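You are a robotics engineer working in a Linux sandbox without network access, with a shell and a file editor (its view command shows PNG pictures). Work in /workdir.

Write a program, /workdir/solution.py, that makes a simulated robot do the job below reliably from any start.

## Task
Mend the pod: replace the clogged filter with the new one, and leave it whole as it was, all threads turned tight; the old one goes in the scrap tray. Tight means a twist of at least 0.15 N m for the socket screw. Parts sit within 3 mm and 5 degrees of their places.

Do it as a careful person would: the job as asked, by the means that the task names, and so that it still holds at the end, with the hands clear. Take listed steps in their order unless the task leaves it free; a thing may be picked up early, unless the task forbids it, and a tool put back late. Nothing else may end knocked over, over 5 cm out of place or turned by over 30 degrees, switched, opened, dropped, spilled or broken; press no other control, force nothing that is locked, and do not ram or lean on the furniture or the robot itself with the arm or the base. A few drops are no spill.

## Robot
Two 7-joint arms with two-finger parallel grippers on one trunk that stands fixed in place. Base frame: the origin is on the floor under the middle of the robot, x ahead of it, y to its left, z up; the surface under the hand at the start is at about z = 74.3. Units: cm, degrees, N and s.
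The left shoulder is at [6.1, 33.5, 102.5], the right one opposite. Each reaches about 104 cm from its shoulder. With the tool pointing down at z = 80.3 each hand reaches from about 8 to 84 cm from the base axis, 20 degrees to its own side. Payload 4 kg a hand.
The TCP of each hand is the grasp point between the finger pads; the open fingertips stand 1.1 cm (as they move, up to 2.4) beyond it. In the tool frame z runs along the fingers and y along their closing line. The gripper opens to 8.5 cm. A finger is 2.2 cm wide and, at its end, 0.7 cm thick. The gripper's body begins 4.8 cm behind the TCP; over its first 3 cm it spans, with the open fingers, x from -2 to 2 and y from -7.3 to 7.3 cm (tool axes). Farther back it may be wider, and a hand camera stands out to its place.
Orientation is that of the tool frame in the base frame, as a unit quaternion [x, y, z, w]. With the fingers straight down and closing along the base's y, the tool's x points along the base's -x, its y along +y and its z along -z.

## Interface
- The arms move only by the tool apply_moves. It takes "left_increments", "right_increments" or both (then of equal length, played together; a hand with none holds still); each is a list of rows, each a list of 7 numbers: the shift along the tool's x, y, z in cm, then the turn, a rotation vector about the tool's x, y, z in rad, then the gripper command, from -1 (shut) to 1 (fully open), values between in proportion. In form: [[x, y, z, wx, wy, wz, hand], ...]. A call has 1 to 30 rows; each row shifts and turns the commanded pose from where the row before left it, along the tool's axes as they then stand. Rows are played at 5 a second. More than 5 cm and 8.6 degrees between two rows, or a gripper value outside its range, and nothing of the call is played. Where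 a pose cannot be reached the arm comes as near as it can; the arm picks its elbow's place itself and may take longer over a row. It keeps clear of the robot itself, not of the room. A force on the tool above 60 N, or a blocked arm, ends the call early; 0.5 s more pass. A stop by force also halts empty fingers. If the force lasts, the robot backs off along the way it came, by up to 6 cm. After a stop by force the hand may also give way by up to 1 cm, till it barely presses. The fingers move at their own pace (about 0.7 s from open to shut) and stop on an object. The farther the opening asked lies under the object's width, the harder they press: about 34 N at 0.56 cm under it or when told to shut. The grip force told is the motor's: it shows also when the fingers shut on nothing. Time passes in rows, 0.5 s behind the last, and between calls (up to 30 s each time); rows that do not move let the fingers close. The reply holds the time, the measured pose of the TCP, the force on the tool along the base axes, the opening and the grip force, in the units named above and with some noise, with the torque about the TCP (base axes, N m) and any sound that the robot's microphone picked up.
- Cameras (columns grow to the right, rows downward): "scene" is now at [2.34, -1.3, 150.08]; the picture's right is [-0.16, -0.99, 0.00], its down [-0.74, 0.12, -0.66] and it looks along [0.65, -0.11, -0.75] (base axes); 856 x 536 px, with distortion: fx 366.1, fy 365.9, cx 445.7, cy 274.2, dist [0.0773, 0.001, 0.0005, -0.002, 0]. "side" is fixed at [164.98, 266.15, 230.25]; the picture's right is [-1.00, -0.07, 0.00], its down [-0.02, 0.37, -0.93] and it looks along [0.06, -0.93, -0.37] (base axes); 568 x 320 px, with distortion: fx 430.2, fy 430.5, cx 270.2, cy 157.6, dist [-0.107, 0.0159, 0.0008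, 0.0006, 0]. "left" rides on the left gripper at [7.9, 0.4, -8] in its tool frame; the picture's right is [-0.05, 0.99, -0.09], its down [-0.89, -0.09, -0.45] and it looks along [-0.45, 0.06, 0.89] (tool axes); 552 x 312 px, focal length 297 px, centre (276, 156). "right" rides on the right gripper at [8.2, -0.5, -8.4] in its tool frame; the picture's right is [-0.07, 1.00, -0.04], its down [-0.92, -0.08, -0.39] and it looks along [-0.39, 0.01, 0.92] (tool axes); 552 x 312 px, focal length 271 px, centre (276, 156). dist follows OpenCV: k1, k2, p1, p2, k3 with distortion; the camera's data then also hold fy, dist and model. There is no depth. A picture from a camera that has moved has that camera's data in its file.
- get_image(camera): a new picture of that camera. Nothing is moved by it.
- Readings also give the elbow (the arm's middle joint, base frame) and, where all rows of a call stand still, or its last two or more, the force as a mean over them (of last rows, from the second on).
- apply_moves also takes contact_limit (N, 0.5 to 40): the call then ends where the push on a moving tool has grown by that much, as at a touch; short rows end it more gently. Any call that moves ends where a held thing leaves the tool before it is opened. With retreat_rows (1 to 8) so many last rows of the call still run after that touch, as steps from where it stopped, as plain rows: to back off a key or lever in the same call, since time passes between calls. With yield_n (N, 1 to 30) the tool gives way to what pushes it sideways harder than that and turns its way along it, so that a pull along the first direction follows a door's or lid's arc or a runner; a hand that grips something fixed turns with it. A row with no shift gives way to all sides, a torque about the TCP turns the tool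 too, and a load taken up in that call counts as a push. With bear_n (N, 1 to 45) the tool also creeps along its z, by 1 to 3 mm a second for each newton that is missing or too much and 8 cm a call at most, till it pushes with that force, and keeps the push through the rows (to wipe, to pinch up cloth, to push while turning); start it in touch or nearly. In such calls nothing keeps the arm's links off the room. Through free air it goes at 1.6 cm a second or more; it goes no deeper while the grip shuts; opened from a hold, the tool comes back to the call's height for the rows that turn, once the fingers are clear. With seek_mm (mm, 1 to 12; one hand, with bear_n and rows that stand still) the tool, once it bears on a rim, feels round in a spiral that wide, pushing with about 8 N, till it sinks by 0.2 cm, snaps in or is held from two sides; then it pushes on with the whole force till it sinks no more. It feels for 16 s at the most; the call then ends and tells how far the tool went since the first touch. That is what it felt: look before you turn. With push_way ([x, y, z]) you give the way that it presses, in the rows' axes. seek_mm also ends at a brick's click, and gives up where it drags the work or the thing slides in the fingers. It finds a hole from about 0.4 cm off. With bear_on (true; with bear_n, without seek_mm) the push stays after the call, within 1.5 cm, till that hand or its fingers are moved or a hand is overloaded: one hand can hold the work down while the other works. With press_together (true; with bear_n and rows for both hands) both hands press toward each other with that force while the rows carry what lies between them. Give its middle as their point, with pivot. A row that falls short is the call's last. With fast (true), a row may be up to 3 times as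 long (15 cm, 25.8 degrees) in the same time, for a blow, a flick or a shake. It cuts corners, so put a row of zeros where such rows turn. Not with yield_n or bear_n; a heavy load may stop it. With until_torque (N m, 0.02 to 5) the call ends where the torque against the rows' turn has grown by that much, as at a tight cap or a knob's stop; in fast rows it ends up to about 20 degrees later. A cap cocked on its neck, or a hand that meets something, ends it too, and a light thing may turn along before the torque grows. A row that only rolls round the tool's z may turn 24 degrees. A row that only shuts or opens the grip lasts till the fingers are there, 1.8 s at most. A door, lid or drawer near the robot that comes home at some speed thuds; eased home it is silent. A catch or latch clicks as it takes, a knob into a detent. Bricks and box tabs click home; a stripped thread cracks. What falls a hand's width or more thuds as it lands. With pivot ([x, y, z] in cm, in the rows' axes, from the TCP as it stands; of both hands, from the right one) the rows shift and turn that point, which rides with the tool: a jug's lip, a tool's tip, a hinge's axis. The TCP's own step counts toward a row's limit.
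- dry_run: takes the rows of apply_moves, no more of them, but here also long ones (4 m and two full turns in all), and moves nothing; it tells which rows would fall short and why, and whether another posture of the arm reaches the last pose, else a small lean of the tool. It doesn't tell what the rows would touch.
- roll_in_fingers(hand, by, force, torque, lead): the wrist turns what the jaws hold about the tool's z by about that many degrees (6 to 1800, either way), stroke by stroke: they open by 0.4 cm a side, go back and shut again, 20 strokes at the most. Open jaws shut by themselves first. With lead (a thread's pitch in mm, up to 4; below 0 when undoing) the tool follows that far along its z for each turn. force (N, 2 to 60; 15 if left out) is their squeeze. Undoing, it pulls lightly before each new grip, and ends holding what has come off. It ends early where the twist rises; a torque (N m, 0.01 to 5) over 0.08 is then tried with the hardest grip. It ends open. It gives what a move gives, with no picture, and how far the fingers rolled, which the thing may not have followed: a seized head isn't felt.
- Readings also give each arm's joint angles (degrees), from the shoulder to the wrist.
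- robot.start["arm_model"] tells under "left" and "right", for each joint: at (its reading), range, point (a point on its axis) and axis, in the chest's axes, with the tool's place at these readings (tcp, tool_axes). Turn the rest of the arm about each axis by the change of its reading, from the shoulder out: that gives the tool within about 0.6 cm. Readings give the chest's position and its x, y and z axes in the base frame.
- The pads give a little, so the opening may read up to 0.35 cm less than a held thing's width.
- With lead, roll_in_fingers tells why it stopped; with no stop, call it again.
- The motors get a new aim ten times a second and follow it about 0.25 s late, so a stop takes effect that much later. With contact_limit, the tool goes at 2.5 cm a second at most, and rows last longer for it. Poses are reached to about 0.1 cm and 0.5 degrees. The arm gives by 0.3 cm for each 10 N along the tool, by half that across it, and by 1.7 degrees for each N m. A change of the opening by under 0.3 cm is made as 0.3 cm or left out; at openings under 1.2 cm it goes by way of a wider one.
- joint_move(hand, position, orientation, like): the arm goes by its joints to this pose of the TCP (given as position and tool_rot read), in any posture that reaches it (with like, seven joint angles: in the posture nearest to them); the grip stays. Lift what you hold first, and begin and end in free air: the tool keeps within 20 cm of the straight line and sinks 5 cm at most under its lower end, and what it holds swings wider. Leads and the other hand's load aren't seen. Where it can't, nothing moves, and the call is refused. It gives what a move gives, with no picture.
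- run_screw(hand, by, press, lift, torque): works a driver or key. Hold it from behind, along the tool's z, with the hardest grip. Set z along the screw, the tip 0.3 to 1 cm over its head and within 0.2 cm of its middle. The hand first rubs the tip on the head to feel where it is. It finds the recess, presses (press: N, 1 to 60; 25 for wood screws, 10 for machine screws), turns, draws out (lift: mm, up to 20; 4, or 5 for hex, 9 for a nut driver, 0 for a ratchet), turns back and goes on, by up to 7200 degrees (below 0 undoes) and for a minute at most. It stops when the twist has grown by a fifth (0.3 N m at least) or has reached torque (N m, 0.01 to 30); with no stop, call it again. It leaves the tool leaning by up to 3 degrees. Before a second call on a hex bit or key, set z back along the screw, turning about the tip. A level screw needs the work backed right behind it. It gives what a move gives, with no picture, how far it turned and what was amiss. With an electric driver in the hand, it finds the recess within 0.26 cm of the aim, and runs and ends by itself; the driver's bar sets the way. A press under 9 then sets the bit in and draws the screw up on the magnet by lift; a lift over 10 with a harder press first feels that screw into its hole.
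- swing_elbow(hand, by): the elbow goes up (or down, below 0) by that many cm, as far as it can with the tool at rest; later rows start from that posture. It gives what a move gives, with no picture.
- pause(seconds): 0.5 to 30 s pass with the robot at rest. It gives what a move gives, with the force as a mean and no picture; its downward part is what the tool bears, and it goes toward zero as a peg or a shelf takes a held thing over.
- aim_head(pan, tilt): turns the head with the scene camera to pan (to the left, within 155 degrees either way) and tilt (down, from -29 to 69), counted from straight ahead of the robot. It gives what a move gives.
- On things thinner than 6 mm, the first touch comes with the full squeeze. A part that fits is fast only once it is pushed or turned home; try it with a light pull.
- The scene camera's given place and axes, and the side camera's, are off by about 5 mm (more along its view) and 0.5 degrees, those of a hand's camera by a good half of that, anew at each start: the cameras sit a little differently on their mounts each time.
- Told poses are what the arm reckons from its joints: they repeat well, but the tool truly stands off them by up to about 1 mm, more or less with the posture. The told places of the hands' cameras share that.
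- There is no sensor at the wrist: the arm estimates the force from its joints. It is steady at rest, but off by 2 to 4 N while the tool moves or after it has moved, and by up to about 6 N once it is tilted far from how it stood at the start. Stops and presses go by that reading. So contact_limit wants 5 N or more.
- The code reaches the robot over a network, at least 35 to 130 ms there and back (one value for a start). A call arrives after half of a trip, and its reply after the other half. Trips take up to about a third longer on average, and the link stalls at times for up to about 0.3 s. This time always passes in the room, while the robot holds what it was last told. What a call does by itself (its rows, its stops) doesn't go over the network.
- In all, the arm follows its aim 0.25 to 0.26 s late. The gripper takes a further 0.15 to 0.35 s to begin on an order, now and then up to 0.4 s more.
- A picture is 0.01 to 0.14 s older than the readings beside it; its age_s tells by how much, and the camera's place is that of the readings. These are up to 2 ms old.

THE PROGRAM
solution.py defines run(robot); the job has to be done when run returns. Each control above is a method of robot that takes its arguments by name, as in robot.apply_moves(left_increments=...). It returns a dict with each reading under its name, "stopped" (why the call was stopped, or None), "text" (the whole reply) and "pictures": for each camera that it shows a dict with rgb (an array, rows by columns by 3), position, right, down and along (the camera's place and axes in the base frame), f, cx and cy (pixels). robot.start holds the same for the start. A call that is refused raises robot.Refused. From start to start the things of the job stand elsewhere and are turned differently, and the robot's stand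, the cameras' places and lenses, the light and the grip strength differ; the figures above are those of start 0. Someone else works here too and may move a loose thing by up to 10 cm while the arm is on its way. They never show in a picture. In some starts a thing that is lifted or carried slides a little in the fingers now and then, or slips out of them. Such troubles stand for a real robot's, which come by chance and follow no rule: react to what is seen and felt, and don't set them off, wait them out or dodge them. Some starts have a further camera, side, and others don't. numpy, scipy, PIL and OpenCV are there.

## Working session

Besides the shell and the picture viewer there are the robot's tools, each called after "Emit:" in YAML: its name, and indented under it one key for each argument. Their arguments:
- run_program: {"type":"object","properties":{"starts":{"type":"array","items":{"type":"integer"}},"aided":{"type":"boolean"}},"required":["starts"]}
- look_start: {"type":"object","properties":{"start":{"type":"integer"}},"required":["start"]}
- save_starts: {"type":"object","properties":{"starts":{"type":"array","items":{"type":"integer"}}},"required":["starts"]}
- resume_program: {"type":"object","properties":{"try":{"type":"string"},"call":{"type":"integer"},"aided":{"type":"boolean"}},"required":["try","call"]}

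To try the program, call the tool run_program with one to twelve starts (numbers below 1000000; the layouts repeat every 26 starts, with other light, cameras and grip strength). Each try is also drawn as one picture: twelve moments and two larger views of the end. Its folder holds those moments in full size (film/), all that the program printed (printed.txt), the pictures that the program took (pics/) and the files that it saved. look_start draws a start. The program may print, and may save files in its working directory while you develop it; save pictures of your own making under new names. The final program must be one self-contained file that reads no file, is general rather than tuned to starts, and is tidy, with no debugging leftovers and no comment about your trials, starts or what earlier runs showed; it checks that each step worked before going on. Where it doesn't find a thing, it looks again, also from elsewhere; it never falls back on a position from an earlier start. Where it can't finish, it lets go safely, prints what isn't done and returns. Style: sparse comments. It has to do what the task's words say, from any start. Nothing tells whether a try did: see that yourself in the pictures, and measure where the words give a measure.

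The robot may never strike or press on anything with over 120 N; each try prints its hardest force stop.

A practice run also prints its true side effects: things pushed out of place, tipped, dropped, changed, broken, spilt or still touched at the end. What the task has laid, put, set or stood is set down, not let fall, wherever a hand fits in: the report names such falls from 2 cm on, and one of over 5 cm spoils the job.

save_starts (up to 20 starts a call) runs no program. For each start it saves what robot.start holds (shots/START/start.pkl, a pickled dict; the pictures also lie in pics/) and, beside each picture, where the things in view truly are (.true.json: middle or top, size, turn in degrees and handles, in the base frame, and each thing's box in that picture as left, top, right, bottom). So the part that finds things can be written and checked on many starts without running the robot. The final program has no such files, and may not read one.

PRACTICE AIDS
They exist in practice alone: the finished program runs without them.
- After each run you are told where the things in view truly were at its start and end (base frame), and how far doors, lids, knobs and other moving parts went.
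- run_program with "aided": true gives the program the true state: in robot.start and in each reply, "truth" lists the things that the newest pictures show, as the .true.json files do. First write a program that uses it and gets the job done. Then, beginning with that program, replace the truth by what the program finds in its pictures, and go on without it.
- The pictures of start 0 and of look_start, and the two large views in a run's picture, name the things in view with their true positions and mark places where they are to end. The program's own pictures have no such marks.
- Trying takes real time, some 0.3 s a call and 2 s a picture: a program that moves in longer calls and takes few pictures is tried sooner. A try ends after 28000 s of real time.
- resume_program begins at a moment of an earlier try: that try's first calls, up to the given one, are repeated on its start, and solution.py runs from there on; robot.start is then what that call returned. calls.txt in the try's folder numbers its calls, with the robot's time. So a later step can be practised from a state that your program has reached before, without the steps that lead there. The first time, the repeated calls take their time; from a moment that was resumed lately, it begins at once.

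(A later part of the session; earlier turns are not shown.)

```bash
cd /workdir && cat src/d_arm.py src/e_bench.py
```

```text
from c_things import *
# ---------------------------------------------------------------- the arms

class Mishap(Exception):
    """A step did not work and may be tried again."""


class Resistance(Mishap):
    """The hand met something on a slow move."""


class Fast(Mishap):
    """A thing could not be lifted."""


class Stuck(Exception):
    """The job cannot go on."""


HOME, STRAIGHT = (-30, 5, 0, 88, 0, 87, 0), (0, 2, 0, 90, 0, 88, 0)
FLIP = turn(X * 180)


def sunflower(count, pitch=0.06):
    """Level offsets that cover a growing disc evenly, beginning in its middle."""
    k = np.arange(count)
    return pitch * np.sqrt(k)[:, None] * np.c_[np.cos(2.4 * k), np.sin(2.4 * k), 0 * k]


class Link:
    """The robot and its latest readings."""

    def __init__(self, robot):
        self.robot, self.reply = robot, robot.start

    def call(self, control, **arguments):
        self.reply = getattr(self.robot, control)(**arguments)

    def view(self, camera):
        return View(self.robot.get_image(camera=camera)["pictures"][camera])


class Arm:
    """Tracks the commanded pose (aim) of one hand, and the pose (hold) of what it holds in the tool's frame."""

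    def __init__(self, link, side):
        self.link, self.side = link, side
        self.model = link.reply["arm_model"][side]
        self.chest = np.array(link.reply["chest position"], float)
        joints = np.array(self.model["point"], float)
        shoulder = np.r_[joints[0, :2], joints[1, 2]]
        self.shoulder = self.chest + shoulder
        self.upper, self.fore = norm(joints[3] - shoulder), norm(joints[5] - joints[3])
        self.hand = norm(joints[5] - self.model["tcp"])
        self.reach = self.upper + self.fore - 1.2
        self.bias, self.mount, self.calibrated = np.zeros(3), np.eye(4), False
        self.aim, self.opening = self.pose, WIDE
        self.camera = inv(self.pose) @ View(link.reply["pictures"][side]).camera
        self.home = self.pose_at(HOME)
        self.held = self.grip = self.hold = self.seen_hold = None

    def read(self, name):
        return self.link.reply[f"{self.side}_{name}"]

    @property
    def pose(self):
        pose = shift(*(self.read("position") + self.bias))
        pose[:3, :3] = Rotation.from_quat(self.read("tool_rot")).as_matrix()
        return pose

    @property
    def width(self):
        return round(self.read("gripper_width"), 1)

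    @property
    def pads(self):
        return self.pose @ shift(z=tips(self.width) - 1.2)

    def pose_at(self, angles):
        pose = shift(*self.model["tcp"])
        pose[:3, :3] = Rotation.from_matrix(np.transpose(self.model["tool_axes"])).as_matrix()
        for i in reversed(range(7)):
            change = angles[i] - self.model["at"][i]
            pose = turn_about(self.model["point"][i], np.multiply(self.model["axis"][i], change)) @ pose
        return shift(*self.chest) @ pose

    def take_posture(self, angles):
        pose = self.pose_at(angles)
        self.link.call("joint_move", hand=self.side, position=place_of(pose).tolist(), like=list(angles),
                       orientation=Rotation.from_matrix(pose[:3, :3]).as_quat().tolist())
        self.aim = self.pose

    def unfold(self):
        """Goes to the rest posture, in which all joints are well within their ranges."""
        for detour in ([], [STRAIGHT], [(np.add(self.model["at"], STRAIGHT) / 2).tolist(), STRAIGHT]):
            try:
                for angles in detour + [HOME]:
                    self.take_posture(angles)
                return
            except self.link.robot.Refused:
                note("posture refused")  #DEV
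                continue
        self.move([self.home])

    def wrist(self, pose):
        return pose[:3, 3] - self.hand * pose[:3, 2] - self.shoulder

    def attitude(self, pose):
        """The tool's lean from straight down as a rotation vector, the arm's bearing, and the tool's twist from it."""
        x, y, z = pose[:3, 2]
        lean = np.array([y, -x, 0]) * np.degrees(np.arccos(min(1, max(-1, -z)))) / (np.hypot(x, y) + 1e-12)
        bearing = np.degrees(np.arctan2(*self.wrist(pose)[1::-1]))
        return lean, bearing, wrap(yaw_of(turn(-lean) @ pose @ FLIP) - bearing)

    def strain(self, pose):
        """How awkward the pose is for the arm with its elbow up; infinite where it is out of range."""
        wrist = self.wrist(pose)
        span = norm(wrist)
        if not 32 < span < self.reach or pose[2, 2] > -0.15:
            return np.inf
        lean, bearing, twist = self.attitude(pose)
        slope = (np.arcsin(wrist[2] / span)
                 - np.arccos((span ** 2 + self.fore ** 2 - self.upper ** 2) / (2 * span * self.fore)))
        forearm = np.r_[wrist[:2] / norm(wrist[:2]) * np.cos(slope), np.sin(slope)]
        bend = np.degrees(np.arccos(min(1, forearm @ pose[:3, 2])))
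        if abs(twist) > 150 or bend > 110:
            return np.inf
        return ((norm(lean) / 25) ** 2 + (twist / 120) ** 2 + (bearing / 50) ** 2
                + max(0, span - self.reach + 2.5) ** 2 / 4 + max(0, 25 - bend) ** 2 / 25)

    def play(self, poses, stride=4.0, swing=8.4, **options):
        """Leads the tool through the poses. Returns whether it ran without a stop."""
        rows = []
        for pose in poses:
            change = inv(self.aim) @ pose
            way, vector = place_of(change), turn_of(change)
            count = int(max(norm(way) / stride, norm(vector) / swing)) + 1
            rows += [[*(way / count @ turn(vector * k / count)[:3, :3]), *np.radians(vector / count),
                      2 * self.opening / WIDE - 1] for k in range(count)]
            self.aim = pose
        for first in range(0, len(rows), 30):
            options[f"{self.side}_increments"] = np.round(rows[first:first + 30], 7).tolist()
            self.link.call("apply_moves", **options)
            stopped = self.link.reply["stopped"] or ""
            cut_short = bool(stopped) or "out of reach" in self.link.reply["text"]
            trace(self, options)  #DEV
            if cut_short:
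                self.aim = self.pose
            if self.held:
                self.held.pose = self.pose @ self.hold
                if "left the tool" in stopped or self.width < self.grip.width - 0.45:
                    thing, self.held = self.held, None
                    thing.lose()
                    raise Mishap(f"the {thing.name} slipped out of the fingers")
            if cut_short:
                return False
        return True

    def move(self, poses, **options):
        """A move through free air, after which the reading tells something about the commanded pose."""
        whole = self.play(poses, **options)
        lag = step_of(inv(self.aim) @ self.pose)
        if not whole or norm(lag[:3]) > 0.7:
            raise Mishap(f"the {self.side} arm was stopped on its way")
        self.aim = self.aim @ nudge(lag / 2)

    def creep(self, pose, force=9):
        """A slow move that yields at a touch. A stop counts only if a light push meets something too."""
        for _ in range(4):
            if self.play([pose], stride=0.5, contact_limit=force):
                self.aim = self.aim @ nudge(step_of(inv(self.aim) @ self.pose) / 2)
                return
            before = self.pose
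            way = place_of(pose) - place_of(before)
            if norm(way) < 0.3:
                return
            self.play([shift(*way * min(1, 0.4 / norm(way))) @ before])
            if norm(place_of(self.pose) - place_of(before)) < 0.18:
                self.play([shift(*way * -0.3 / norm(way)) @ before])
                break
        raise Resistance(f"the {self.side} hand met resistance")

    def set_fingers(self, opening):
        self.opening = opening
        self.play([self.aim, self.aim])

    def lower(self, goal, height):
        """Lets the tool down to goal in short steps from that height, pecking around where it meets a rim."""
        offsets = iter(sunflower(40 if height > 0.8 else 1, 0.075))
        offset = next(offsets)
        self.creep(shift(z=height) @ goal)
        while offset is not None:
            height = max(height - 0.45, -0.25)
            self.play([shift(*offset + height * Z) @ goal])
            left = self.pose[2, 3] - goal[2, 3]
            if left < 0.22 and height < -0.1:
                return
            if left - height > 0.3:
                note("rim", left, offset)  #DEV
                height = left + 0.15
                lifted, offset = shift(*offset + (height + 0.2) * Z) @ goal, next(offsets, None)
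                self.play([lifted] if offset is None else [lifted, shift(*offset + height * Z) @ goal])
        raise Mishap(f"the {self.held.name} did not go down into its place")

    def view(self):
        view = self.link.view(self.side)
        view.camera = shift(*self.bias) @ view.camera @ self.mount
        view.hands = [(fingers(self.width), self.pose)]
        return view

    def calibrate(self, views):
        """Finds how the camera sits on its bracket from the open fingers in its pictures, and corrects those views."""
        own = [copy(view) for view in views]
        for view in own:
            view.camera, view.screens = inv(view.hands[0][1]) @ view.camera, []
        offsets = np.concatenate([grid(1.1, 0.1) + z * Z for z in np.arange(-1.2, 1.3, 0.3)]) @ own[0].camera[:3, :3].T
        _, seen = max((view.slide(OPEN_PADS, np.eye(4), offsets, 1) for view in own), key=lambda found: found[0])
        seen = fit(own, OPEN_PADS, seen, (0.5, 0.5, 0.5, 0.3, 0.3, 0.3), own[0].camera, reach=4)
        note("calibrated", step_of(inv(own[0].camera) @ inv(seen) @ own[0].camera), [v.match(OPEN_PADS, seen) for v in own])  #DEV
        if max(view.match(OPEN_PADS, seen) for view in own) < 0.4:
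            raise Stuck(f"the {self.side} camera does not show the fingers")
        self.mount, self.calibrated = inv(own[0].camera) @ inv(seen) @ own[0].camera, True
        for view in views:
            view.camera = view.camera @ self.mount
from d_arm import *
# ---------------------------------------------------------------- what stands where

SURE = 0.42  # the edge match from which a thing counts as seen


class Bench:
    """The table and the things on it, as far as the pictures have shown them."""

    def __init__(self):
        self.table = 74.3  # the nominal height, until the pod has been measured
        self.pod = Thing("pod", CLOSED_POD, is_green)
        self.rack = Thing("rack", RACK, is_grey_green)
        self.leaflet = Thing("leaflet", None, is_white)
        self.tray = Thing("scrap tray", None, is_red)
        self.key = Thing("hex key", KEY, is_yellow, KEY_GRIPS + KEY_END_GRIPS, [X * 86])
        self.key.rests[0] = shift(z=RACK_FLOOR)
        self.plate = Thing("suction plate", PLATE, is_green, PLATE_GRIPS)
        self.valve = Thing("touch valve", VALVE, is_yellow, VALVE_GRIPS, [Y * 90, Y * 124], True)
        self.old = Thing("clogged filter", FILTER, is_brown, FILTER_GRIPS, [Y * 90, Y * 180], True)
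        self.new = Thing("new filter", FILTER, is_white, FILTER_GRIPS, [Y * 90, Y * 180], True)
        self.screws = [Thing("socket screw", SCREW, is_steel, SCREW_GRIPS, [Y * 90, Y * 180], True) for _ in range(2)]
        self.things = [self.pod, self.rack, self.leaflet, self.tray, self.key, self.plate, self.valve, self.old, self.new,
                       *self.screws]
        self.overview = self.bare = None

    def obstacles(self, but=None):
        return [(thing.shape, thing.pose) for thing in self.things if thing.pose is not None and thing is not but]

    def room(self, shape, pose, but=None):
        return min(gap(shape, pose, self.obstacles(but)), carry(pose, shape.corners)[:, 2].min() - self.table)

    def clearing(self, thing, pose):
        """How far the thing has to rise from this pose to be free of all others."""
        return next((z for z in np.arange(0.4, 8, 0.2) if self.room(thing.shape, shift(z=z) @ pose, thing) > 0.3), 8)

    def register(self, view):
        """Shifts the view's camera so that the closed pod shows where it is."""
        view.screens = view.hands + [(thing.shape, thing.pose) for thing in (self.key, self.rack, *self.screws)]
        seen = fit([view], CLOSED_POD, self.pod.pose, (0.2, 0.2, 0.03, 0, 0, 0), view.camera, 5)
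        note("reg", view.match(CLOSED_POD, seen), place_of(seen - self.pod.pose))  #DEV
        view.camera = self.pod.pose @ inv(seen) @ view.camera
        view.screens = view.hands + self.obstacles(but=self.key)

    def tinted(self, view, thing):
        view.screens = view.hands + self.obstacles(but=thing)
        return thing.tint(*view.hues(self.table).transpose(2, 0, 1)).astype(np.uint8)

    def settle(self, view, tinted, thing, pose, reach):
        """Fits a thing that rests on a level face. Returns how surely it is there, and its pose."""
        pose = fit([view], thing.shape, pose, (1, 1, 0, 0, 0, 0 if thing.spins(pose) else 8), reach=reach)
        core = carry(pose, thing.shape.core)
        core = core[view.sees(core)]
        coloured = len(core) and sample(tinted, view.project(core)).mean() > 0.3
        return view.match(thing.shape, pose) * coloured, pose

    def follow(self, view, thing):
        """Looks for the thing close to where it should be and updates its pose. Returns whether it is there."""
        tinted = self.tinted(view, thing)
        if thing is self.key and tilt_of(thing.pose) < 10:
            pose = fit([view], KEY, thing.pose, (0.01, 0.01, 0, 1, 1, 8), reach=12)
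            score = view.match(KEY, pose)
        else:
            slid = view.slide(thing.shape, thing.pose, grid(1.5, 1.5 / view.scale(thing.pose)), 1)[1]
            score, pose = best_of(self.settle(view, tinted, thing, guess, 5) for guess in (thing.pose, slid))
        note("follow", thing.name, score, step_of(inv(thing.pose) @ pose), show=(view, thing, pose))  #DEV
        if score > SURE:
            thing.pose = pose
        return score > SURE

    def blobs(self, view, tinted):
        """The patches of tinted pixels that no known thing accounts for, each as its pixels."""
        mask = cv2.medianBlur(tinted, 3)
        for shape, pose in view.screens:
            for solid in shape.solids:
                covered = view.silhouette(carry(pose, solid))
                if (covered & tinted).sum() > 0.25 * covered.sum():
                    mask &= 1 - cv2.dilate(covered, np.ones((5, 5), np.uint8))
        pixels = np.argwhere(mask)[:, ::-1]
        mask[tuple(pixels[~within_work(view.on_level(pixels, self.table))].T[::-1])] = 0
        _, labels, measures, _ = cv2.connectedComponentsWithStats(cv2.medianBlur(mask, 3))
        largest = 1 + np.argsort(-measures[1:, cv2.CC_STAT_AREA])[:10]
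        return [np.argwhere(labels == label)[:, ::-1] for label in largest]

    def spot(self, view, thing):
        """Looks for the thing anywhere in the picture and sets its pose. Returns whether it is there."""
        tinted, shape, found = self.tinted(view, thing), thing.shape, []
        blobs = self.blobs(view, tinted)
        if thing is self.tray:
            return any(self.outline_tray(view, blob) for blob in blobs)
        if thing.origin is not None:
            thing.pose = thing.origin
            if self.follow(view, thing):
                return True
            thing.pose = None
        for rest in thing.rests:
            level = self.table + carry(rest, shape.middle)[2]
            for blob in blobs:
                centre = view.on_level(blob.mean(0), level)[0]
                size = shape.size * view.scale(shift(*centre))
                if not 0.02 < len(blob) / size ** 2 < 1:
                    continue
                yaws = [0] if thing.spins(rest) else range(-90, 90 if tilt_of(rest) < 1 else 270, 10)
                poses = [upright(centre, yaw) @ shift(*-carry(rest, shape.middle)) @ rest for yaw in yaws]
                offsets = grid(1 + shape.size / 8, shape.size / 40)
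                guesses = sorted((view.slide(shape, pose, offsets, size / 80) for pose in poses), key=lambda g: -g[0])
                found += [self.settle(view, tinted, thing, pose, 2 + size / 30) for _, pose in guesses[:3]]
        others = self.obstacles(but=thing)
        found = [(score - 0.1 * (tilt_of(pose) > 1), pose) for score, pose in found
                 if score > SURE + 0.1 * bool(view.hands) and (thing in (self.key, self.rack) or gap(shape, pose, others) > -0.3)]
        score, pose = best_of(found + [(0, None)])
        note("spot", thing.name, sorted({round(f[0], 2) for f in found})[-3:], show=(view, thing, pose))  #DEV
        if score > SURE:
            was = np.eye(4) if thing.last_seen is None else thing.last_seen
            thing.pose = max(pose, pose @ turn(Z * 180), key=lambda twin: twin[:3, 0] @ was[:3, 0])
        return score > SURE

    def outline_tray(self, view, blob):
        hull = cv2.convexHull(blob.astype(np.int32))[:, 0]
        foot, rim = (view.on_level(hull, self.table + z)[:, :2].astype(np.float32) for z in (0.6, 2.9))
        area, outline = cv2.intersectConvexConvex(cv2.convexHull(foot), cv2.convexHull(rim))
        if area < 90:
            return False
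        centre, sides, yaw = cv2.minAreaRect(outline)
        note("tray", centre, sides, yaw, area / np.prod(sides))  #DEV
        if min(sides) < 9 or max(sides) > 16 or area < 0.85 * np.prod(sides):
            return False
        x, y = np.array(sides) / 2
        walls = [wall * [side, side, 1] for side in (-1, 1)
                 for wall in (block(0.15, y, 0, 3.1) + (x - 0.15) * X, block(x, 0.15, 0, 3.1) + (y - 0.15) * Y)]
        self.tray.shape, self.tray.pose = Shape([block(x, y, 0, TRAY_FLOOR)] + walls), upright((*centre, self.table), yaw)
        return True

    def survey(self, view):
        """Notes from a wide view where the table is bare and where the leaflet's board leans."""
        self.overview = view
        blobs = self.blobs(view, self.tinted(view, self.leaflet))
        self.bare = cv2.medianBlur(is_table(*view.hues(self.table).transpose(2, 0, 1)).astype(np.uint8), 5)
        feet = [(0, None)]
        for blob in blobs:
            lowest = blob[::-1][np.unique(blob[::-1, 0], return_index=True)[1]]
            spots = view.on_level(lowest, self.table)
            for yaw in np.arange(-40, 40, 0.5):
                frame = upright(place_of(self.pod.pose), yaw)
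                behind, along = carry(inv(frame), spots).T[:2]
                lines = (abs(behind[:, None] - behind) < 0.4) & (behind > 5) & (behind < 30) & (abs(along) < 40)
                line = lines[lines.sum(1).argmax()]
                if line.sum() > 15 * view.scale(frame):
                    feet.append((line.sum(), (frame @ shift(behind[line].mean()), along[line].min(), along[line].max())))
        if len(feet) > 1:
            self.leaflet.pose, *ends = best_of(feet)[1]
            self.leaflet.shape = Shape([np.array([(x, y, z) for x, z in ((0, 0), (19, 0), (17, 28)) for y in ends])])

    def free_places(self, thing, rest, near, count=8):
        """Poses on the bare table, near a point, with room for the thing and the fingers."""
        places = []
        spots = grid(60, 3) + (60, 0, self.table)
        for spot in sorted(spots[within_work(spots)], key=lambda spot: norm(spot - near) + 0.3 * spot[0]):
            pose = upright(spot, yaw_of(self.pod.pose)) @ rest
            corners = carry(pose, thing.shape.points[::5]) * (1, 1, 0) + self.table * Z
            around = self.overview.project(corners[:, None] + circle(5, 0, sides=8))
            if sample(self.bare, around).all() and gap(thing.shape, pose, self.obstacles(but=thing)) > 4.5:
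                places.append(pose)
                if len(places) == count:
                    break
        return places


def best_of(scored):
    return max(scored, key=lambda pair: pair[0])
```

```bash
cd /workdir && cat src/f_handling.py
```

```text
from e_bench import *
# ---------------------------------------------------------------- finding, taking and putting down

HOVER = 3.5


class Handler:
    """Works with one arm while the other one rests or watches."""

    def __init__(self, robot):
        self.link, self.bench = Link(robot), Bench()
        self.arms = [Arm(self.link, side) for side in ("left", "right")]
        self.arm = self.watcher = None

    def room(self, arm, pose):
        hand = gripper(max(arm.width, arm.opening))
        others = [(gripper(other.width), other.pose) for other in self.arms if other is not arm]
        room = min(self.bench.room(hand, pose, arm.held), gap(hand, pose, others))
        return min(room, self.bench.room(arm.held.shape, pose @ arm.hold, arm.held)) if arm.held else room

    def travel(self, arm, goal):
        """Goes to the pose in a line that is drawn in to the arm's reach and rises over what is in the way."""
        ends = []
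        for pose in (arm.aim, goal):
            lean, bearing, twist = arm.attitude(pose)
            ends.append(np.r_[place_of(pose), lean, bearing + twist])
        change = ends[1] - ends[0]
        poses, lifts = [], []
        for state in np.linspace(*ends, int(max(norm(change[:3]) / 3, norm(change[3:]) / 8)) + 2):
            pose, lift = nudge(state[:6]) @ downward(state[6]), 0
            margin = min(2.0, *(0.4 + norm(state - end) / 4 for end in ends))
            while lift < 30 and self.room(arm, shift(z=lift) @ pose) < margin:
                lift += 1
            poses.append(pose)
            lifts.append(lift)
        for i, pose in enumerate(poses):
            pose = shift(z=max(lift - 2 * max(0, abs(i - k) - 1) for k, lift in enumerate(lifts))) @ pose
            wrist = arm.wrist(pose)
            poses[i] = shift(*wrist * (1, 1, 0) * min(0, arm.reach / norm(wrist) - 1)) @ pose
        arm.move(poses + [goal], stride=4.5)

    def rest(self, arm):
        if arm:
            arm.opening = WIDE
            self.travel(arm, arm.home)

    def use(self, arm):
        """Makes this the working arm (or none)."""
        if arm is not self.arm:
            self.rest(self.arm)
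            self.arm = arm

    def watch(self, point, way, sweep):
        """Points the other arm's camera at the point, about along way and clear of the working hand's sweep."""
        arm = next(other for other in self.arms if other is not self.arm)
        options = []
        for side, aside, dip, roll, distance in product((0, 180), range(-45, 46, 15), (15, 25, 35, 45), AROUND, (24, 28, 32)):
            heading = np.degrees(np.arctan2(way[1], way[0])) + side + aside
            pose = upright(point, heading) @ turn(Y * (90 + dip)) @ turn(Z * roll) @ shift(0, 2.5, -distance) @ inv(arm.camera)
            options.append((arm.strain(pose) / 2 + (aside / 20) ** 2 + (dip / 25) ** 2 + distance / 4, pose))
        swept = [(gripper(self.arm.width), pose) for pose in sweep]
        for cost, pose in sorted(options, key=lambda option: option[0]):
            if cost < np.inf and self.room(arm, pose) > 3 and gap(gripper(WIDE), pose, swept) > 3:
                note("watch", cost, arm.attitude(pose), (pose @ arm.camera)[:3, 2], way)  #DEV
                self.watcher = arm
                return self.travel(arm, pose)
        raise Mishap("there is no place to watch from")

    def dismiss(self):
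        self.rest(self.watcher)
        self.watcher = None

    def sight_pod(self, first):
        arm, bench, pod = self.arm, self.bench, self.bench.pod
        top = carry(pod.pose, 7.5 * Z)
        if first:
            views = [self.look(top, 28), self.look(top, 19, (-50, -30)), self.look(top, 19, (50, 30))]
        else:
            views = [self.look(top, 28)]
        arm.calibrate(views)
        for view in views:
            view.screens = view.hands + bench.obstacles(but=pod)
        offsets = np.concatenate([grid(3, 0.2) + z * Z for z in (-1, 0, 1)]) if first else grid(0.6, 0.1)
        pose = views[0].slide(pod.shape, pod.pose, offsets, 2)[1]
        pose = fit(views[:1], pod.shape, pose, (1, 1, 1, 0, 0, 3) if first else (0.2, 0.2, 0.05, 0, 0, 0.3), reach=8)
        pose = fit(views, pod.shape, pose, (1, 1, 1, 0, 0, 3)) if first else pose
        note("pod", step_of(pose), [view.match(pod.shape, pose) for view in views], show=(views[-1], pod, pose))  #DEV
        if min(view.match(pod.shape, pose) for view in views) < SURE:
            raise Stuck("the pod does not show where it was seen")
        error = place_of(pose) - place_of(pod.pose)
        if first:
            pod.pose, bench.table = pose, pose[2, 3]
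        else:
            arm.bias, arm.aim = -error, shift(*-error) @ arm.aim

    def viewpoints(self, arm, point, distance, twists=(0,)):
        """Tool poses from which the arm's camera sees the point, with their strain, the easiest first."""
        bearing = np.degrees(np.arctan2(*(point - arm.shoulder)[1::-1]))
        poses = [upright(point, bearing) @ turn(Y * -lean) @ downward(twist) @ shift(*-carry(arm.camera, (0, -2.5, distance)))
                 for lean in range(0, 66, 5) for twist in twists]
        return sorted(((arm.strain(pose), pose) for pose in poses), key=lambda option: option[0])

    def nearest_arm(self, point):
        return min(self.arms, key=lambda arm: self.viewpoints(arm, point, 28)[0][0] + 0.5 * (arm is not self.arm))

    def look(self, point, distance, twists=(0, -30, 30)):
        if not self.arm.held:
            self.arm.opening = WIDE
        for farther in (0, 2, 4, 8):
            for strain, pose in self.viewpoints(self.arm, point, distance + farther, twists):
                if strain < np.inf and self.room(self.arm, pose) > 1.2:
                    self.travel(self.arm, pose)
                    return self.arm.view()
        raise Mishap("there is no place to look from")

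    def overview(self, pan):
        self.use(None)
        self.link.call("aim_head", pan=float(pan), tilt=50)
        view, pod = self.link.view("scene"), self.bench.pod
        if pod.pose is not None:
            view.screens = self.bench.obstacles(but=pod)
            seen = fit([view], pod.shape, view.slide(pod.shape, pod.pose, grid(3.5, 0.2))[1], (1, 1, 0, 0, 0, 0), reach=2)
            view.camera = pod.pose @ inv(seen) @ view.camera
        return view

    def search(self, thing):
        """Finds a thing: around where it was, then with the head, then from above all over the table."""
        bench = self.bench

        def seen_from_above(point):
            try:
                self.use(self.nearest_arm(point))
                return bench.spot(self.look(point, 34), thing)
            except Mishap:
                return False

        def seen_by_head(pan):
            if not bench.spot(self.overview(pan), thing):
                return False
            thing.lose()
            return seen_from_above(place_of(thing.last_seen))

        near = carry(bench.pod.pose, 7 * X) if thing.last_seen is None else np.r_[thing.last_seen[:2, 3], bench.table]
        points = sorted((np.array([x, y, bench.table]) for x in (54, 68, 82) for y in range(-50, 70, 28)),
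                        key=lambda point: norm(point - near))
        if not (seen_from_above(near) or seen_by_head(near[1] * 0.7) or any(seen_from_above(point) for point in points)):
            raise Stuck(f"the {thing.name} is nowhere to be seen")

    def expect(self, thing, slack):
        """Checks with the hand's camera that the thing is where it should be, and finds it anew if not."""
        view, was = self.arm.view(), thing.pose
        if not self.bench.follow(view, thing):
            thing.lose()
            self.bench.spot(view, thing)
        if thing.pose is None or norm(carry(thing.pose - was, thing.shape.core), axis=1).max() > slack:
            raise Mishap(f"the {thing.name} is not where it should be")

    def strain(self, arm, pose):
        return (arm.strain(pose) + arm.strain(shift(z=HOVER) @ pose)) / 2

    def fits(self, thing, pose, opening):
        return all(self.bench.room(gripper(width), shift(z=z) @ pose, thing) > margin
                   for width, z, margin in ((opening - 1.6, 0, 0.08), (opening + 0.4, 0, 0.15), (opening, 2, 0.5),
                                            (opening, HOVER, 0.5)))

    def plan(self, thing, goals):
        """The easiest arm, grip and goal for taking the thing to one of the goals, if there are any."""
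        options = []
        for arm, grip in product(self.arms, thing.grips):
            cost = self.strain(arm, thing.pose @ grip.pose) + 0.6 * (arm is not self.arm)
            if cost < np.inf and self.fits(thing, thing.pose @ grip.pose, grip.opening):
                options += [(cost + self.strain(arm, goal @ grip.pose) + 0.5 * k / len(goals), arm, grip, goal)
                            for k, goal in enumerate(goals)]
        for cost, arm, grip, goal in sorted(options, key=lambda option: option[0])[:1500]:
            if cost < np.inf and self.fits(thing, goal @ grip.pose, grip.opening):
                note("plan", thing.name, arm.side, cost, *[np.r_[norm(a[0]), a[2]] for a in (arm.attitude(thing.pose @ grip.pose), arm.attitude(goal @ grip.pose))], place_of(goal))  #DEV
                return arm, grip
        return None

    def held_view(self):
        view = self.arm.view()
        view.screens = view.hands + self.bench.obstacles(but=self.arm.held)
        return view

    def check_hold(self):
        """Corrects the hold if the thing has sunk or swung between the pads. Returns whether it has."""
        arm, shape = self.arm, self.arm.held.shape
        view, pads, was = self.held_view(), arm.pads, arm.pose @ arm.seen_hold
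        sunk = view.slide(shape, was, np.arange(-0.2, 1.5, 0.05)[:, None] * -Z, 1)[1]
        sunk = [fit([view], shape, guess, (0.01, 0.01, 0.3, 0, 0, 0), reach=3) for guess in (was, sunk)]
        offsets = grid(1.2, 0.1)[:, [0, 2, 1]] @ pads[:3, :3].T
        swung = sorted((view.slide(shape, pads @ turn(Y * tilt) @ inv(pads) @ was, offsets, 1)
                        for tilt in range(-45, 46, 5)), key=lambda guess: -guess[0])
        swung = [fit([view], shape, guess, (0.3, 0.02, 0.3, 0, 5, 0), pads, 4) for _, guess in swung[:4]]
        score, seen = best_of([(view.match(shape, pose) + 0.1, pose) for pose in sunk]
                              + [(view.match(shape, pose), pose) for pose in swung])
        slid = norm(carry(seen - was, shape.core), axis=1).max() > 0.12
        note("SLID" if slid else "gauge", [view.match(shape, p) for p in sunk + swung], step_of(inv(pads) @ seen @ inv(was) @ pads)[[0, 2, 4]], show=(view, arm.held, seen))  #DEV
        if slid:
            arm.hold, arm.seen_hold = inv(arm.pose) @ seen @ inv(arm.seen_hold) @ arm.hold, inv(arm.pose) @ seen
            note("hold", truth=(arm.held, arm.pose @ arm.hold))  #DEV
        return slid

    def take(self, thing, arm, grip):
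        self.use(arm)
        arm.opening = grip.opening
        self.travel(arm, shift(z=HOVER) @ thing.pose @ grip.pose)
        self.expect(thing, 1.5)
        arm.move([shift(z=HOVER - 1) @ thing.pose @ grip.pose])
        arm.creep(thing.pose @ grip.pose)
        self.expect(thing, 0.5)
        arm.move([thing.pose @ grip.pose])
        arm.set_fingers(grip.squeeze)
        if abs(arm.width - grip.width) > 0.35 or arm.read("gripper_force") < 8:
            arm.set_fingers(grip.opening)
            raise Mishap(f"the fingers did not close on the {thing.name}")
        arm.held, arm.grip = thing, grip
        arm.hold = nudge(step_of(inv(arm.pose) @ thing.pose @ grip.pose) * (1, 0, 1, 0, 1, 0)) @ inv(grip.pose)
        view, pads = self.held_view(), arm.pads
        arm.seen_hold = inv(arm.pose) @ fit([view], thing.shape, arm.pose @ arm.hold, (0.1, 0.05, 0.1, 0, 0.5, 0), pads, 4)
        note("taken", arm.width, arm.read("gripper_force"), show=(view, thing, arm.pose @ arm.hold))  #DEV
        thing.origin, start = thing.pose, arm.aim
        lifted = shift(z=self.bench.clearing(thing, thing.pose) + 0.8) @ start
        for _ in range(3):
            with suppress(Resistance):
                return arm.creep(lifted, force=16)
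        arm.lower(start, 0.3)
        self.release(thing.origin)
        raise Fast(f"the {thing.name} does not come away")

    def release(self, place):
        arm = self.arm
        arm.held.pose, arm.held = place, None
        arm.play([shift(z=0.2) @ arm.aim])
        arm.set_fingers(arm.grip.opening)
        arm.move([shift(z=HOVER) @ arm.aim], stride=1.5)

    def put(self, goals):
        """Sets the held thing down at the easiest of the goals, lets go and checks that it has stayed there."""
        arm, thing = self.arm, self.arm.held
        for _ in range(3):
            costs = [self.strain(arm, goal @ inv(arm.hold)) + 0.5 * k / len(goals) for k, goal in enumerate(goals)]
            goal = next((goals[k] for k in np.argsort(costs)
                         if costs[k] < np.inf and self.fits(thing, goals[k] @ inv(arm.hold), arm.grip.opening)), None)
            if goal is None:
                raise Mishap(f"the {thing.name} cannot be put there as it is held")
            height = self.bench.clearing(thing, goal)
            self.travel(arm, shift(z=height + 1.2) @ goal @ inv(arm.hold))
            if not self.check_hold():
                break
        arm.lower(goal @ inv(arm.hold), height)
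        note("put", thing.name, place_of(thing.pose) - place_of(goal))  #DEV
        self.release(goal)
        self.expect(thing, 0.4)

    def turned(self, thing, places):
        """The places, each in the turns about the vertical that make no difference to the thing."""
        return [turn_about(place_of(place), Z * yaw) @ place for place in places
                for yaw in (range(0, 360, 30) if thing.is_round else [0])]

    def stopovers(self, thing, near):
        """Lists of places to leave the thing for a while, the upright ones first."""
        if thing is self.bench.key:
            return [[thing.home]]
        return [self.turned(thing, self.bench.free_places(thing, rest, near)) for rest in thing.rests[:2]]

    def recover(self):
        """Backs away upward after a mishap, and sets down what is still held."""
        arm = self.arm
        if arm is None:
            return
        with suppress(Mishap):
            arm.creep(shift(z=2) @ arm.aim)
        with suppress(Mishap):
            self.dismiss()
        for places in self.stopovers(arm.held, place_of(arm.pose)) if arm.held else ():
            with suppress(Mishap):
                if arm.held:
                    self.put(places)
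        if arm.held:
            self.let_go()

    def let_go(self):
        """Lowers the held thing, however it is held, until it touches down, and opens the fingers."""
        arm, thing = self.arm, self.arm.held
        with suppress(Mishap):
            for place in self.bench.free_places(thing, thing.rests[-1], place_of(arm.pose), 1):
                lowest = carry(thing.pose, thing.shape.corners)[:, 2].min()
                self.travel(arm, shift(*(place - thing.pose)[:2, 3], self.bench.table + 3 - lowest) @ arm.aim)
        with suppress(Mishap):
            arm.creep(shift(z=self.bench.table - arm.aim[2, 3]) @ arm.aim)
        if arm.held:
            arm.held = None
            thing.lose()
        arm.set_fingers(arm.grip.opening)
        arm.play([shift(z=HOVER) @ arm.aim], stride=1.5)

    def persist(self, step, *arguments, tries=6):
        for _ in range(tries):
            try:
                return step(*arguments)
            except Mishap as mishap:
                print(f"Trying again: {mishap}.")
                last = mishap
                self.recover()
        raise Stuck(last)

    def stages(self, thing, goals):
        yield from goals
        middle = np.array([52, np.clip(thing.pose[1, 3], -8, 8), self.bench.table])
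        yield from self.stopovers(thing, middle if tilt_of(thing.pose) < 10 else (middle + place_of(thing.pose)) / 2)

    def bring(self, thing, *choices):
        """Takes the thing to a place of the first choice within reach, if need be by way of a place on the table."""
        goals = [self.turned(thing, places) for places in choices]
        for _ in range(4):
            if thing.pose is None:
                self.search(thing)
            for stage in self.stages(thing, goals):
                if plan := self.plan(thing, stage):
                    break
            else:
                thing.lose()
                raise Mishap(f"no hand can take the {thing.name} where it is")
            self.take(thing, *plan)
            self.put(stage)
            if any(stage is places for places in goals):
                return
        raise Mishap(f"the {thing.name} cannot be brought to its place")
```

```bash
cd /workdir && cat src/g_job.py src/z_dev.py; cat build.py ed.py pk.sh lg.sh tc.sh tu.sh
```

```text
from f_handling import *
# ---------------------------------------------------------------- the screws

PLAY = 4  # of the key in a socket, to either side
TIGHT = 0.5  # N m: well over the 0.15 asked for, so that the twist stands clear of the reading's noise
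CLEAR = -1.6
UNDO, TIGHTEN = 1, -1


class Thread:
    """A screw's place in the pod, and how the held key drives it there. Depths are the key's, under the head's top."""

    def __init__(self, handler, screw, side):
        self.handler, self.screw, self.side = handler, screw, side
        self.turns, self.tight = 0.0, False  # turns out from tight
        self.start = self.end = self.flats = None
        self.offset = np.zeros(3)

    def seat_at(self, rise):
        return self.handler.bench.pod.pose @ shift(0, self.side * SCREW_Y, PLATE_SEAT - THREAD + rise)

    @property
    def mouth(self):
        return self.seat_at(THREAD)

    @property
    def filled(self):
        return tilt_of(self.screw.pose) < 10 and norm(place_of(self.screw.pose - self.mouth)) < THREAD + 0.2

    @property
    def rise(self):
        return np.clip(self.turns * LEAD, 0, THREAD)

    @property
    def top(self):
        return carry(self.seat_at(self.rise), SCREW_TOP * Z)

    @property
    def depth(self):
        return self.top[2] - self.handler.bench.key.pose[2, 3]

    def key_at(self, depth, yaw, aside=0.0):
        return upright(self.top + self.offset + aside - depth * Z, yaw) @ inv(self.handler.arm.hold)

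    def arc(self, depth, start, end, aside=0.0, step=8.35):
        return [self.key_at(depth, yaw, aside) for yaw in np.linspace(start, end, int(abs(end - start) / step) + 2)[1:]]

    def sweep(self, arm, hold):
        """Cost and ends of the best range of the key's yaw, a multiple of 60, in which the arm can work here."""
        strains = [arm.strain(upright(self.top + 0.8 * Z, yaw) @ inv(hold)) for yaw in range(0, 360, 10)] * 2
        return min((max(strains[k:k + span // 10 + 1]) + 600 / span, 10 * k, 10 * k + span)
                   for span in (240, 180, 120, 60) for k in range(36))

    def approach(self, way):
        """Brings the key over the screw, and the other hand's camera to where it sees the key from the side."""
        handler, arm = self.handler, self.handler.arm
        cost, *ends = self.sweep(arm, arm.hold)
        if cost == np.inf:
            raise Mishap("the key cannot be turned as it is held")
        self.start, self.end = ends[::way]
        self.offset = np.zeros(3)
        handler.travel(arm, self.key_at(CLEAR - 0.4, self.start))
        handler.watch(self.top + 5 * Z, arm.aim[:3, 1], self.arc(CLEAR, ends[0] - 30, ends[1] + 10, step=20))
        self.gauge(arm)

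    def gauge(self, *more_arms):
        """Corrects the hold by where the pictures show the key in relation to the pod."""
        arm, bench = self.handler.arm, self.handler.bench
        views = [other.view() for other in (self.handler.watcher, *more_arms)]
        views[0].hands.append((gripper(arm.width), arm.pose))
        for view in views:
            bench.register(view)
        pads, was = arm.pads, arm.pose @ arm.hold
        sunk = np.arange(-0.3, 1.6, 0.06)[:, None] * -Z
        guess = best_of(views[0].slide(KEY, pads @ turn(Y * tilt) @ inv(pads) @ was, sunk, 1)
                        for tilt in np.arange(-8, 8.1, 0.5))[1]
        seen = fit(views, KEY, guess, (0.2, 0.2 * bool(more_arms), 0.3, 0, 2, 0), pads, 3)
        note("gauge", [v.match(KEY, seen) for v in views], step_of(inv(was) @ seen)[[0, 1, 2, 4]], show=(views[0], bench.key, seen))  #DEV
        if views[0].match(KEY, seen) < SURE:
            raise Mishap("the key does not show in the fingers")
        arm.hold = inv(arm.pose) @ seen
        change = arm.grip.pose @ arm.hold
        if change[2, 3] < -1 or tilt_of(change) > 6:
            raise Mishap("the key has shifted in the fingers")

    def seat(self, way):
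        """Pecks at the head, turning a little, until the key drops into the socket. Returns the key's yaw."""
        arm = self.handler.arm
        for k, aside in enumerate(chain(sunflower(0 if self.flats is None else 5), sunflower(30))):
            if self.flats is not None and k < 5:
                middle = self.start + wrap(self.flats - self.start - 20 * way, 60) + 20 * way
                first, last = middle - 8 * way, middle + 8 * way
            else:
                first, last = self.start - 3 * way, self.start + 63 * way
            self.swing(self.key_at(CLEAR, first, aside))
            self.gauge()
            arm.move([self.key_at(-0.3, first, aside)])
            lag = (place_of(arm.pose) - place_of(self.key_at(-0.3, first, aside)))  #DEV
            arm.play([self.key_at(SOCKET + 0.05, first, aside), *self.arc(SOCKET + 0.05, first, last, aside)],
                     stride=0.5, until_torque=1.0)
            note("peck", k, last - first, self.depth, aside[:2], lag[:2], (place_of(arm.pose) - place_of(arm.aim))[:2])  #DEV
            if self.depth > 0.6 * SOCKET:
                self.offset = self.offset + aside
                return last
            self.draw_out(last - PLAY * way)
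        raise Mishap("the key does not go into the socket")

    def swing(self, pose):
        """Turns the lifted key about its shaft to that pose, by the way that the wrist allows."""
        arm = self.handler.arm
        angle = arm.attitude(pose)[2] - arm.attitude(arm.aim)[2]
        angle += wrap(yaw_of(pose @ arm.hold) - yaw_of(arm.aim @ arm.hold) - angle)
        tip = place_of(pose @ arm.hold)
        arm.move([turn_about(tip, Z * back) @ pose for back in np.linspace(-angle, 0, int(abs(angle) / 15) + 2)[1:]],
                 swing=16, stride=8, fast=True)

    def draw_out(self, yaw):
        for twist in (0, 5, -5, 10, -10):
            self.handler.arm.play([self.key_at(self.depth, yaw + twist), self.key_at(CLEAR, yaw + twist)], stride=0.7)
            if self.depth < CLEAR + 0.4:
                return
        raise Mishap("the key jams in the socket")

    def finish_stroke(self, yaw):
        self.draw_out(self.end)
        self.flats, self.turns = self.end, self.turns + (self.end - yaw) / 360
        self.screw.pose = self.seat_at(self.rise)

    @property
    def free(self):
        return self.turns > THREAD / LEAD + 0.1

    def undo(self):
        """Turns the screw out of its thread. It stays standing in its hole in the plate."""
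        self.approach(UNDO)
        while not self.free:
            yaw = self.seat(UNDO)
            if not self.handler.arm.play(self.arc(SOCKET + 0.05, yaw, self.end + PLAY), until_torque=2.0):
                raise Mishap("the key could not be turned")
            note("stroke", self.depth, self.turns, self.handler.arm.read("contact_force"), self.handler.arm.read("ft_torque"))  #DEV
            self.finish_stroke(yaw)

    def wind(self, yaw):
        """One stroke that tightens, in small steps. Returns whether the screw held against the key."""
        arm = self.handler.arm
        idle = [arm.read("ft_torque")[2]]
        for step in np.array_split(np.arange(self.end - PLAY, yaw, 8)[::-1], (yaw - self.end + 20) // 16):
            arm.play([self.key_at(SOCKET + 0.2, angle) for angle in step])
            loaded = arm.read("ft_torque")[2]
            if loaded - np.clip(np.median(idle), -0.3, 0.2) > TIGHT:
                arm.play([self.key_at(SOCKET + 0.2, step[-1] + PLAY + 2)])
                note("eased", loaded, arm.read("ft_torque")[2], idle, self.depth, self.turns + (step[-1] - yaw) / 360)  #DEV
                if loaded - arm.read("ft_torque")[2] > TIGHT - 0.15:
                    self.turns = (self.rise + SOCKET - self.depth) / LEAD
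                    self.draw_out(step[-1] + PLAY + 2)
                    return True
            idle.append(loaded)
        note("wind", self.depth, self.turns, min(idle), max(idle))  #DEV
        self.finish_stroke(yaw)
        return False

    def tighten(self):
        """Turns the screw in until it holds against the key, by whose height its head must then be down."""
        self.approach(TIGHTEN)
        while not self.wind(self.seat(TIGHTEN)):
            if self.turns < -3:
                raise Stuck("a screw does not take hold")
        if self.rise > THREAD / 2:
            raise Mishap("a screw holds before its head is down")
        self.tight, self.screw.pose = True, self.seat_at(0)


# ---------------------------------------------------------------- the job

class Job:
    def __init__(self, robot):
        self.handler = Handler(robot)
        self.bench = self.handler.bench
        self.threads = [Thread(self.handler, screw, side) for screw, side in zip(self.bench.screws, (1, -1))]

    def on_pod(self, z):
        return self.bench.pod.pose @ shift(z=z)

    def find_things(self):
        handler, bench = self.handler, self.bench
        for arm in handler.arms:
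            arm.unfold()
        if not any(bench.spot(handler.overview(pan), bench.pod) for pan in (8, -20, 35)):
            raise Stuck("the pod is nowhere to be seen")
        nearest = handler.nearest_arm(place_of(bench.pod.pose))
        for arm in sorted(handler.arms, key=lambda arm: arm is not nearest):
            handler.use(arm)
            handler.sight_pod(arm is nearest)
        view = handler.overview(0.7 * bench.pod.pose[1, 3])
        bench.pod.shape = BODY
        for thing, z in ((bench.old, FILTER_SEAT), (bench.valve, VALVE_SEAT), (bench.plate, PLATE_SEAT)):
            thing.pose = self.on_pod(z)
        for thread in self.threads:
            thread.screw.pose = thread.seat_at(0)
        missing = [thing for thing in (bench.key, bench.rack, bench.tray) if not bench.spot(view, thing)]
        bench.survey(view)
        bench.spot(view, bench.new)
        bench.new.lose()
        for thing in missing + [bench.new]:
            handler.search(thing)

    def find_key_home(self):
        handler, rack, key = self.handler, self.bench.rack, self.bench.key
        for thing in (rack, key):
            if thing.pose is None:
                handler.search(thing)
        handler.use(handler.nearest_arm(place_of(rack.pose)))
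        for distance, slack in ((26, 3), (19, 0.5)):
            handler.look(carry(rack.pose, RACK_TOP * Z), distance)
            handler.expect(rack, slack)
            key.home = min((rack.pose @ shift(0, y, RACK_FLOOR) for y in RACK_HOLES),
                           key=lambda hole: norm(place_of(hole - key.pose)))
            key.pose = upright(place_of(key.home), yaw_of(key.pose))
        handler.expect(key, 1)
        key.home = upright(place_of(key.home), yaw_of(key.pose))

    def take_key(self, threads):
        handler, key = self.handler, self.bench.key
        cost, arm, grip = min(((handler.strain(arm, shift(z=2) @ key.pose @ grip.pose)
                                + sum(thread.sweep(arm, inv(grip.pose))[0] for thread in threads), arm, grip)
                               for arm, grip in product(handler.arms, KEY_GRIPS)), key=lambda option: option[0])
        if cost == np.inf:
            raise Stuck("no arm reaches both the key and the screws")
        note("key plan", cost, arm.attitude(key.pose @ grip.pose))  #DEV
        handler.take(key, arm, grip)

    def drive(self, threads, action):
        handler, key = self.handler, self.bench.key
        if key.pose is None or tilt_of(key.pose) > 10:
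            handler.bring(key, [key.home])
        if threads:
            self.take_key(threads)
            for thread in threads:
                action(thread)
                handler.dismiss()
            handler.arm.hold = handler.arm.seen_hold
            handler.put([key.home])

    def on_table(self, thing):
        return self.bench.free_places(thing, np.eye(4), place_of(self.bench.pod.pose))

    def take_out_screws(self):
        handler, bench = self.handler, self.bench
        for screw in bench.screws:
            if screw.pose is None:
                handler.search(screw)
        self.drive([thread for thread in self.threads if thread.filled and not thread.free], Thread.undo)
        holes = [bench.rack.pose @ shift(0, y, RACK_TOP - SHANK) for y in RACK_HOLES]
        holes.sort(key=lambda hole: norm(place_of(hole - bench.key.home)))
        for thread, hole in zip(self.threads, holes[1:]):
            if gap(SCREW, thread.screw.pose, [(PLATE, bench.plate.pose)]) < 1:
                thread.turns -= 1  # it gets another turn should it not come away
                handler.bring(thread.screw, [hole], self.on_table(thread.screw))

    def set_aside(self, thing):
        self.handler.bring(thing, self.on_table(thing))

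    def scrap(self):
        handler, tray = self.handler, self.bench.tray
        tray.lose()
        handler.search(tray)
        handler.bring(self.bench.old, [tray.pose @ shift(z=TRAY_FLOOR)])

    def fit_in(self, thing, z):
        self.handler.bring(thing, [self.on_pod(z)])

    def put_in_screw(self, thread):
        self.handler.bring(thread.screw, [thread.mouth])
        thread.turns, thread.flats = THREAD / LEAD, None

    def tighten_screws(self):
        self.drive([thread for thread in self.threads if not thread.tight], Thread.tighten)

    def steps(self):
        bench = self.bench
        return [("find the parts", self.find_things),
                ("find the key's place", self.find_key_home),
                ("take out the screws", self.take_out_screws),
                ("take off the suction plate", self.set_aside, bench.plate),
                ("take off the touch valve", self.set_aside, bench.valve),
                ("put the clogged filter in the scrap tray", self.scrap),
                ("fit the new filter", self.fit_in, bench.new, FILTER_SEAT),
                ("fit the touch valve", self.fit_in, bench.valve, VALVE_SEAT),
                ("fit the suction plate", self.fit_in, bench.plate, PLATE_SEAT),
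                ("put in the first screw", self.put_in_screw, self.threads[0]),
                ("put in the second screw", self.put_in_screw, self.threads[1]),
                ("tighten the screws and put the key back", self.tighten_screws)]


def run(robot):
    robot = dev_start(robot)  #DEV
    job = Job(robot)
    steps = job.steps()
    try:
        while steps:
            note("STEP", steps[0][0], job=job)  #DEV
            job.handler.persist(*steps[0][1:])
            del steps[0]
        print("The pod is mended.")
    except (Stuck, robot.Refused) as reason:
        print(f"Stopped: {reason}. Not done: {'; '.join(step[0] for step in steps)}.")
        with suppress(Stuck, robot.Refused):
            job.handler.recover()
    with suppress(Mishap, robot.Refused):
        job.handler.use(None)
    dev_end(job)  #DEV
import pickle, sys, time, builtins
np.set_printoptions(suppress=True, precision=2, linewidth=200)
D = dict(robot=None, log=None, t=0, n=0, truth=[], shot=0)
def fmt(a):
    if isinstance(a, (float, np.floating)): return f"{a:.2f}"
    if isinstance(a, (list, tuple)): return "[" + " ".join(map(fmt, a)) + "]"
    if isinstance(a, np.ndarray): return fmt(a.tolist())
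    return str(a)
class Spy:
    def __init__(s, r): s.r = r; s.start = r.start; s.Refused = r.Refused
    def __getattr__(s, k):
        if k.startswith('__'): raise AttributeError(k)
        def f(**kw):
            out = getattr(s.r, k)(**kw); D['n'] += 1; D['t'] = out.get('t', D['t'])
            if k == 'get_image':
                D['truth'] = out.get('truth') or []
                builtins.print(D['n'], D['t'], *[f"| {t['name'].split()[-2][:3]}{t['name'].split()[-1][:3]} {fmt(t['centre'])} y{t['yaw']} t{t.get('tilt')}" for t in D['truth'] if 'centre' in t], file=D['tru'])
            return out
        return f
    def __getstate__(s): return {}
def dev_start(robot):
    D['log'] = open('log.txt', 'w', buffering=1); D['trace'] = open('trace.txt', 'w', buffering=1); D['tru'] = open('truth.txt', 'w', buffering=1); D['t0'] = time.process_time()
    return Spy(robot)
def dev_end(job): print('t', D['t'], 'calls', D['n'], 'cpu', round(time.process_time() - D['t0']))
def print(*a):
    builtins.print(*a)
    if D['log']: builtins.print('PRINT', D['n'], *a, file=D['log'])
MID = {'hex key': 5.7, 'suction plate': 1.65, 'touch valve': 1.4, 'clogged filter': 1.5, 'new filter': 1.5, 'socket screw': 1.05, 'scrap tray': 1.5, 'pod': 7.85}
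def versus(thing, pose):
    if pose is None or thing.name not in MID: return ''
    c = carry(pose, MID[thing.name] * Z); name = 'suction plate' if thing.name == 'pod' else thing.name
    T = [t for t in D['truth'] if t['name'].endswith(name) and 'centre' in t]
    if not T: return f' at {fmt(c)} tilt {tilt_of(pose):.1f}'
    t = min(T, key=lambda t: norm(c - t['centre']))
    return f" ERR {fmt(c - t['centre'])} yaw {yaw_of(pose):.1f}/{t['yaw'] + 90} tilt {tilt_of(pose):.1f}/{t['tilt']}"
def note(*a, show=None, truth=None, job=None):
    s = ' '.join(map(fmt, a))
    if show:
        view, thing, pose = show; s += versus(thing, pose)
        if D['log']:
            D['shot'] += 1; s += f" #{D['shot']}"; v = copy(view); v.image = None; v.grains = {}
            v.rgb = cv2.imencode('.png', view.rgb)[1]
            plain = lambda L: [(sh.__dict__, p) for sh, p in L]
            v.screens, v.hands = plain(view.screens), plain(view.hands)
            pickle.dump(dict(view=v.__dict__, name=thing.name, shape=thing.shape.__dict__, pose=pose, was=thing.pose, truth=D['truth'], text=s), open(f"s{D['shot']:03}.pkl", 'wb'))
    if truth: s += versus(*truth)
    builtins.print(D['n'], D['t'], s, file=D['log'] or sys.stdout)
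def trace(arm, options):
    r = arm.link.reply
    ex = [x for x in r['text'].split('\n') if not x.startswith(('t:', 'left_', 'right_', 'chest', 'head', 'left joints', 'right joints', 'stops so far'))]
    builtins.print(D['n'], D['t'], sys._getframe(2).f_code.co_name, sys._getframe(3).f_code.co_name, arm.side[0], fmt(place_of(arm.pose)), 'd', fmt(place_of(arm.pose) - place_of(arm.aim)), fmt(turn_of(arm.pose @ inv(arm.aim))), 'F', arm.read('contact_force'), arm.read('ft_torque')[2], 'w', arm.read('gripper_width'), arm.read('gripper_force'), [round(q) for q in arm.read('joint angles')], ex or '', file=D['trace'])
    if ex: note('reply', sys._getframe(2).f_code.co_name, [x[:150] for x in ex])
import glob,re,sys
final='final' in sys.argv
out=''
for f in sorted(glob.glob('/workdir/src/[a-h]_*.py')):
    s=re.sub(r'^from [a-h]_\w+ import \*\n','',open(f).read(),flags=re.M)
    out+=('\n\n' if out else '')+s
if final: out=''.join(l for l in out.splitlines(True) if '#DEV' not in l)
else:
    out+='\n\n'+open('/workdir/src/z_dev.py').read()
    for a in sys.argv[1:]: out+='\n'+open(a).read()
open('/workdir/solution.py','w').write(out)
print(len(out.splitlines()),'lines')
def sub(f,a,b):
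    import glob
    f=glob.glob(f'/workdir/src/{f}_*.py')[0]; s=open(f).read(); assert s.count(a)==1,(f,s.count(a),a[:60]); open(f,'w').write(s.replace(a,b))
def span(f,a,z,b):
    """replace from the start of a up to (not including) z"""
    import glob
    f=glob.glob(f'/workdir/src/{f}_*.py')[0]; s=open(f).read(); assert s.count(a)==1,(f,s.count(a),a[:60]); i=s.index(a); j=s.index(z,i+1) if z else len(s); open(f,'w').write(s[:i]+b+s[j:])
#!/bin/bash
for d in /workdir/runs/$(printf %03d $1)_*; do echo -n "${d##*start}: "; awk '$3=="peck"{n++} $3=="stroke"||$3=="wind"{printf "%s", (n>9?"("n")":n); n=0} $3=="eased"{printf "%dE ",n;n=0} $3=="SLID"{printf "s"} $3=="watch"{printf " w"} $3=="rim"{printf "r"} $1=="PRINT"{printf "[!%d] ",$2;n=0} $3=="taken"{printf " %s%d:",($4<1.6?"S":$4<2.25?"K":$4<2.6?"V":$4<4?"F":"P"),$5}' $d/log.txt; echo; done
#!/bin/bash
# lg.sh run start from to [exclude-regex] [file]
d=$(ls -d /workdir/runs/$(printf %03d $1)_*start$2 /workdir/runs/$(printf %03d $1)_*start$2_* 2>/dev/null | head -1)
awk -v a=$3 -v b=$4 '{n=($1=="PRINT")?$2:$1} n>=a && n<=b' $d/${6:-log}.txt | grep -Ev "${5:-^$}" | sed -E 's/^([0-9]+) [0-9.]+ /\1 /; s/([^0-9])0\.([0-9])/\1.\2/g; s/-\.00/0/g; s/([ \[])\.00/\10/g; s/, / /g' | cut -c1-${W:-150}
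#!/bin/bash
d=$(ls -d /workdir/runs/$(printf %03d $1)_*start$2 /workdir/runs/$(printf %03d $1)_*start$2_* 2>/dev/null | head -1)
awk -v a=$3 -v b=$4 '$1>=a && $1<=b' $d/trace.txt | cut -d' ' -f1,3,6-23 | sed -E 's/([^0-9])0\.([0-9])/\1.\2/g; s/-\.00/0/g; s/([ \[])\.00/\10/g; s/, / /g'
#!/bin/bash
# tu.sh run start from to regex
d=$(ls -d /workdir/runs/$(printf %03d $1)_*start$2 /workdir/runs/$(printf %03d $1)_*start$2_* 2>/dev/null | head -1)
awk -F'|' -v a=$3 -v b=$4 -v r="$5" '{split($1,h," "); if(h[1]>=a && h[1]<=b){s=""; for(i=2;i<=NF;i++) if($i~r) s=s $i; if(s!="" && s!=p) print h[1], s; p=s}}' $d/truth.txt | sed -E 's/(\.[0-9])0/\1/g; s/\.0 t/ t/g'
```

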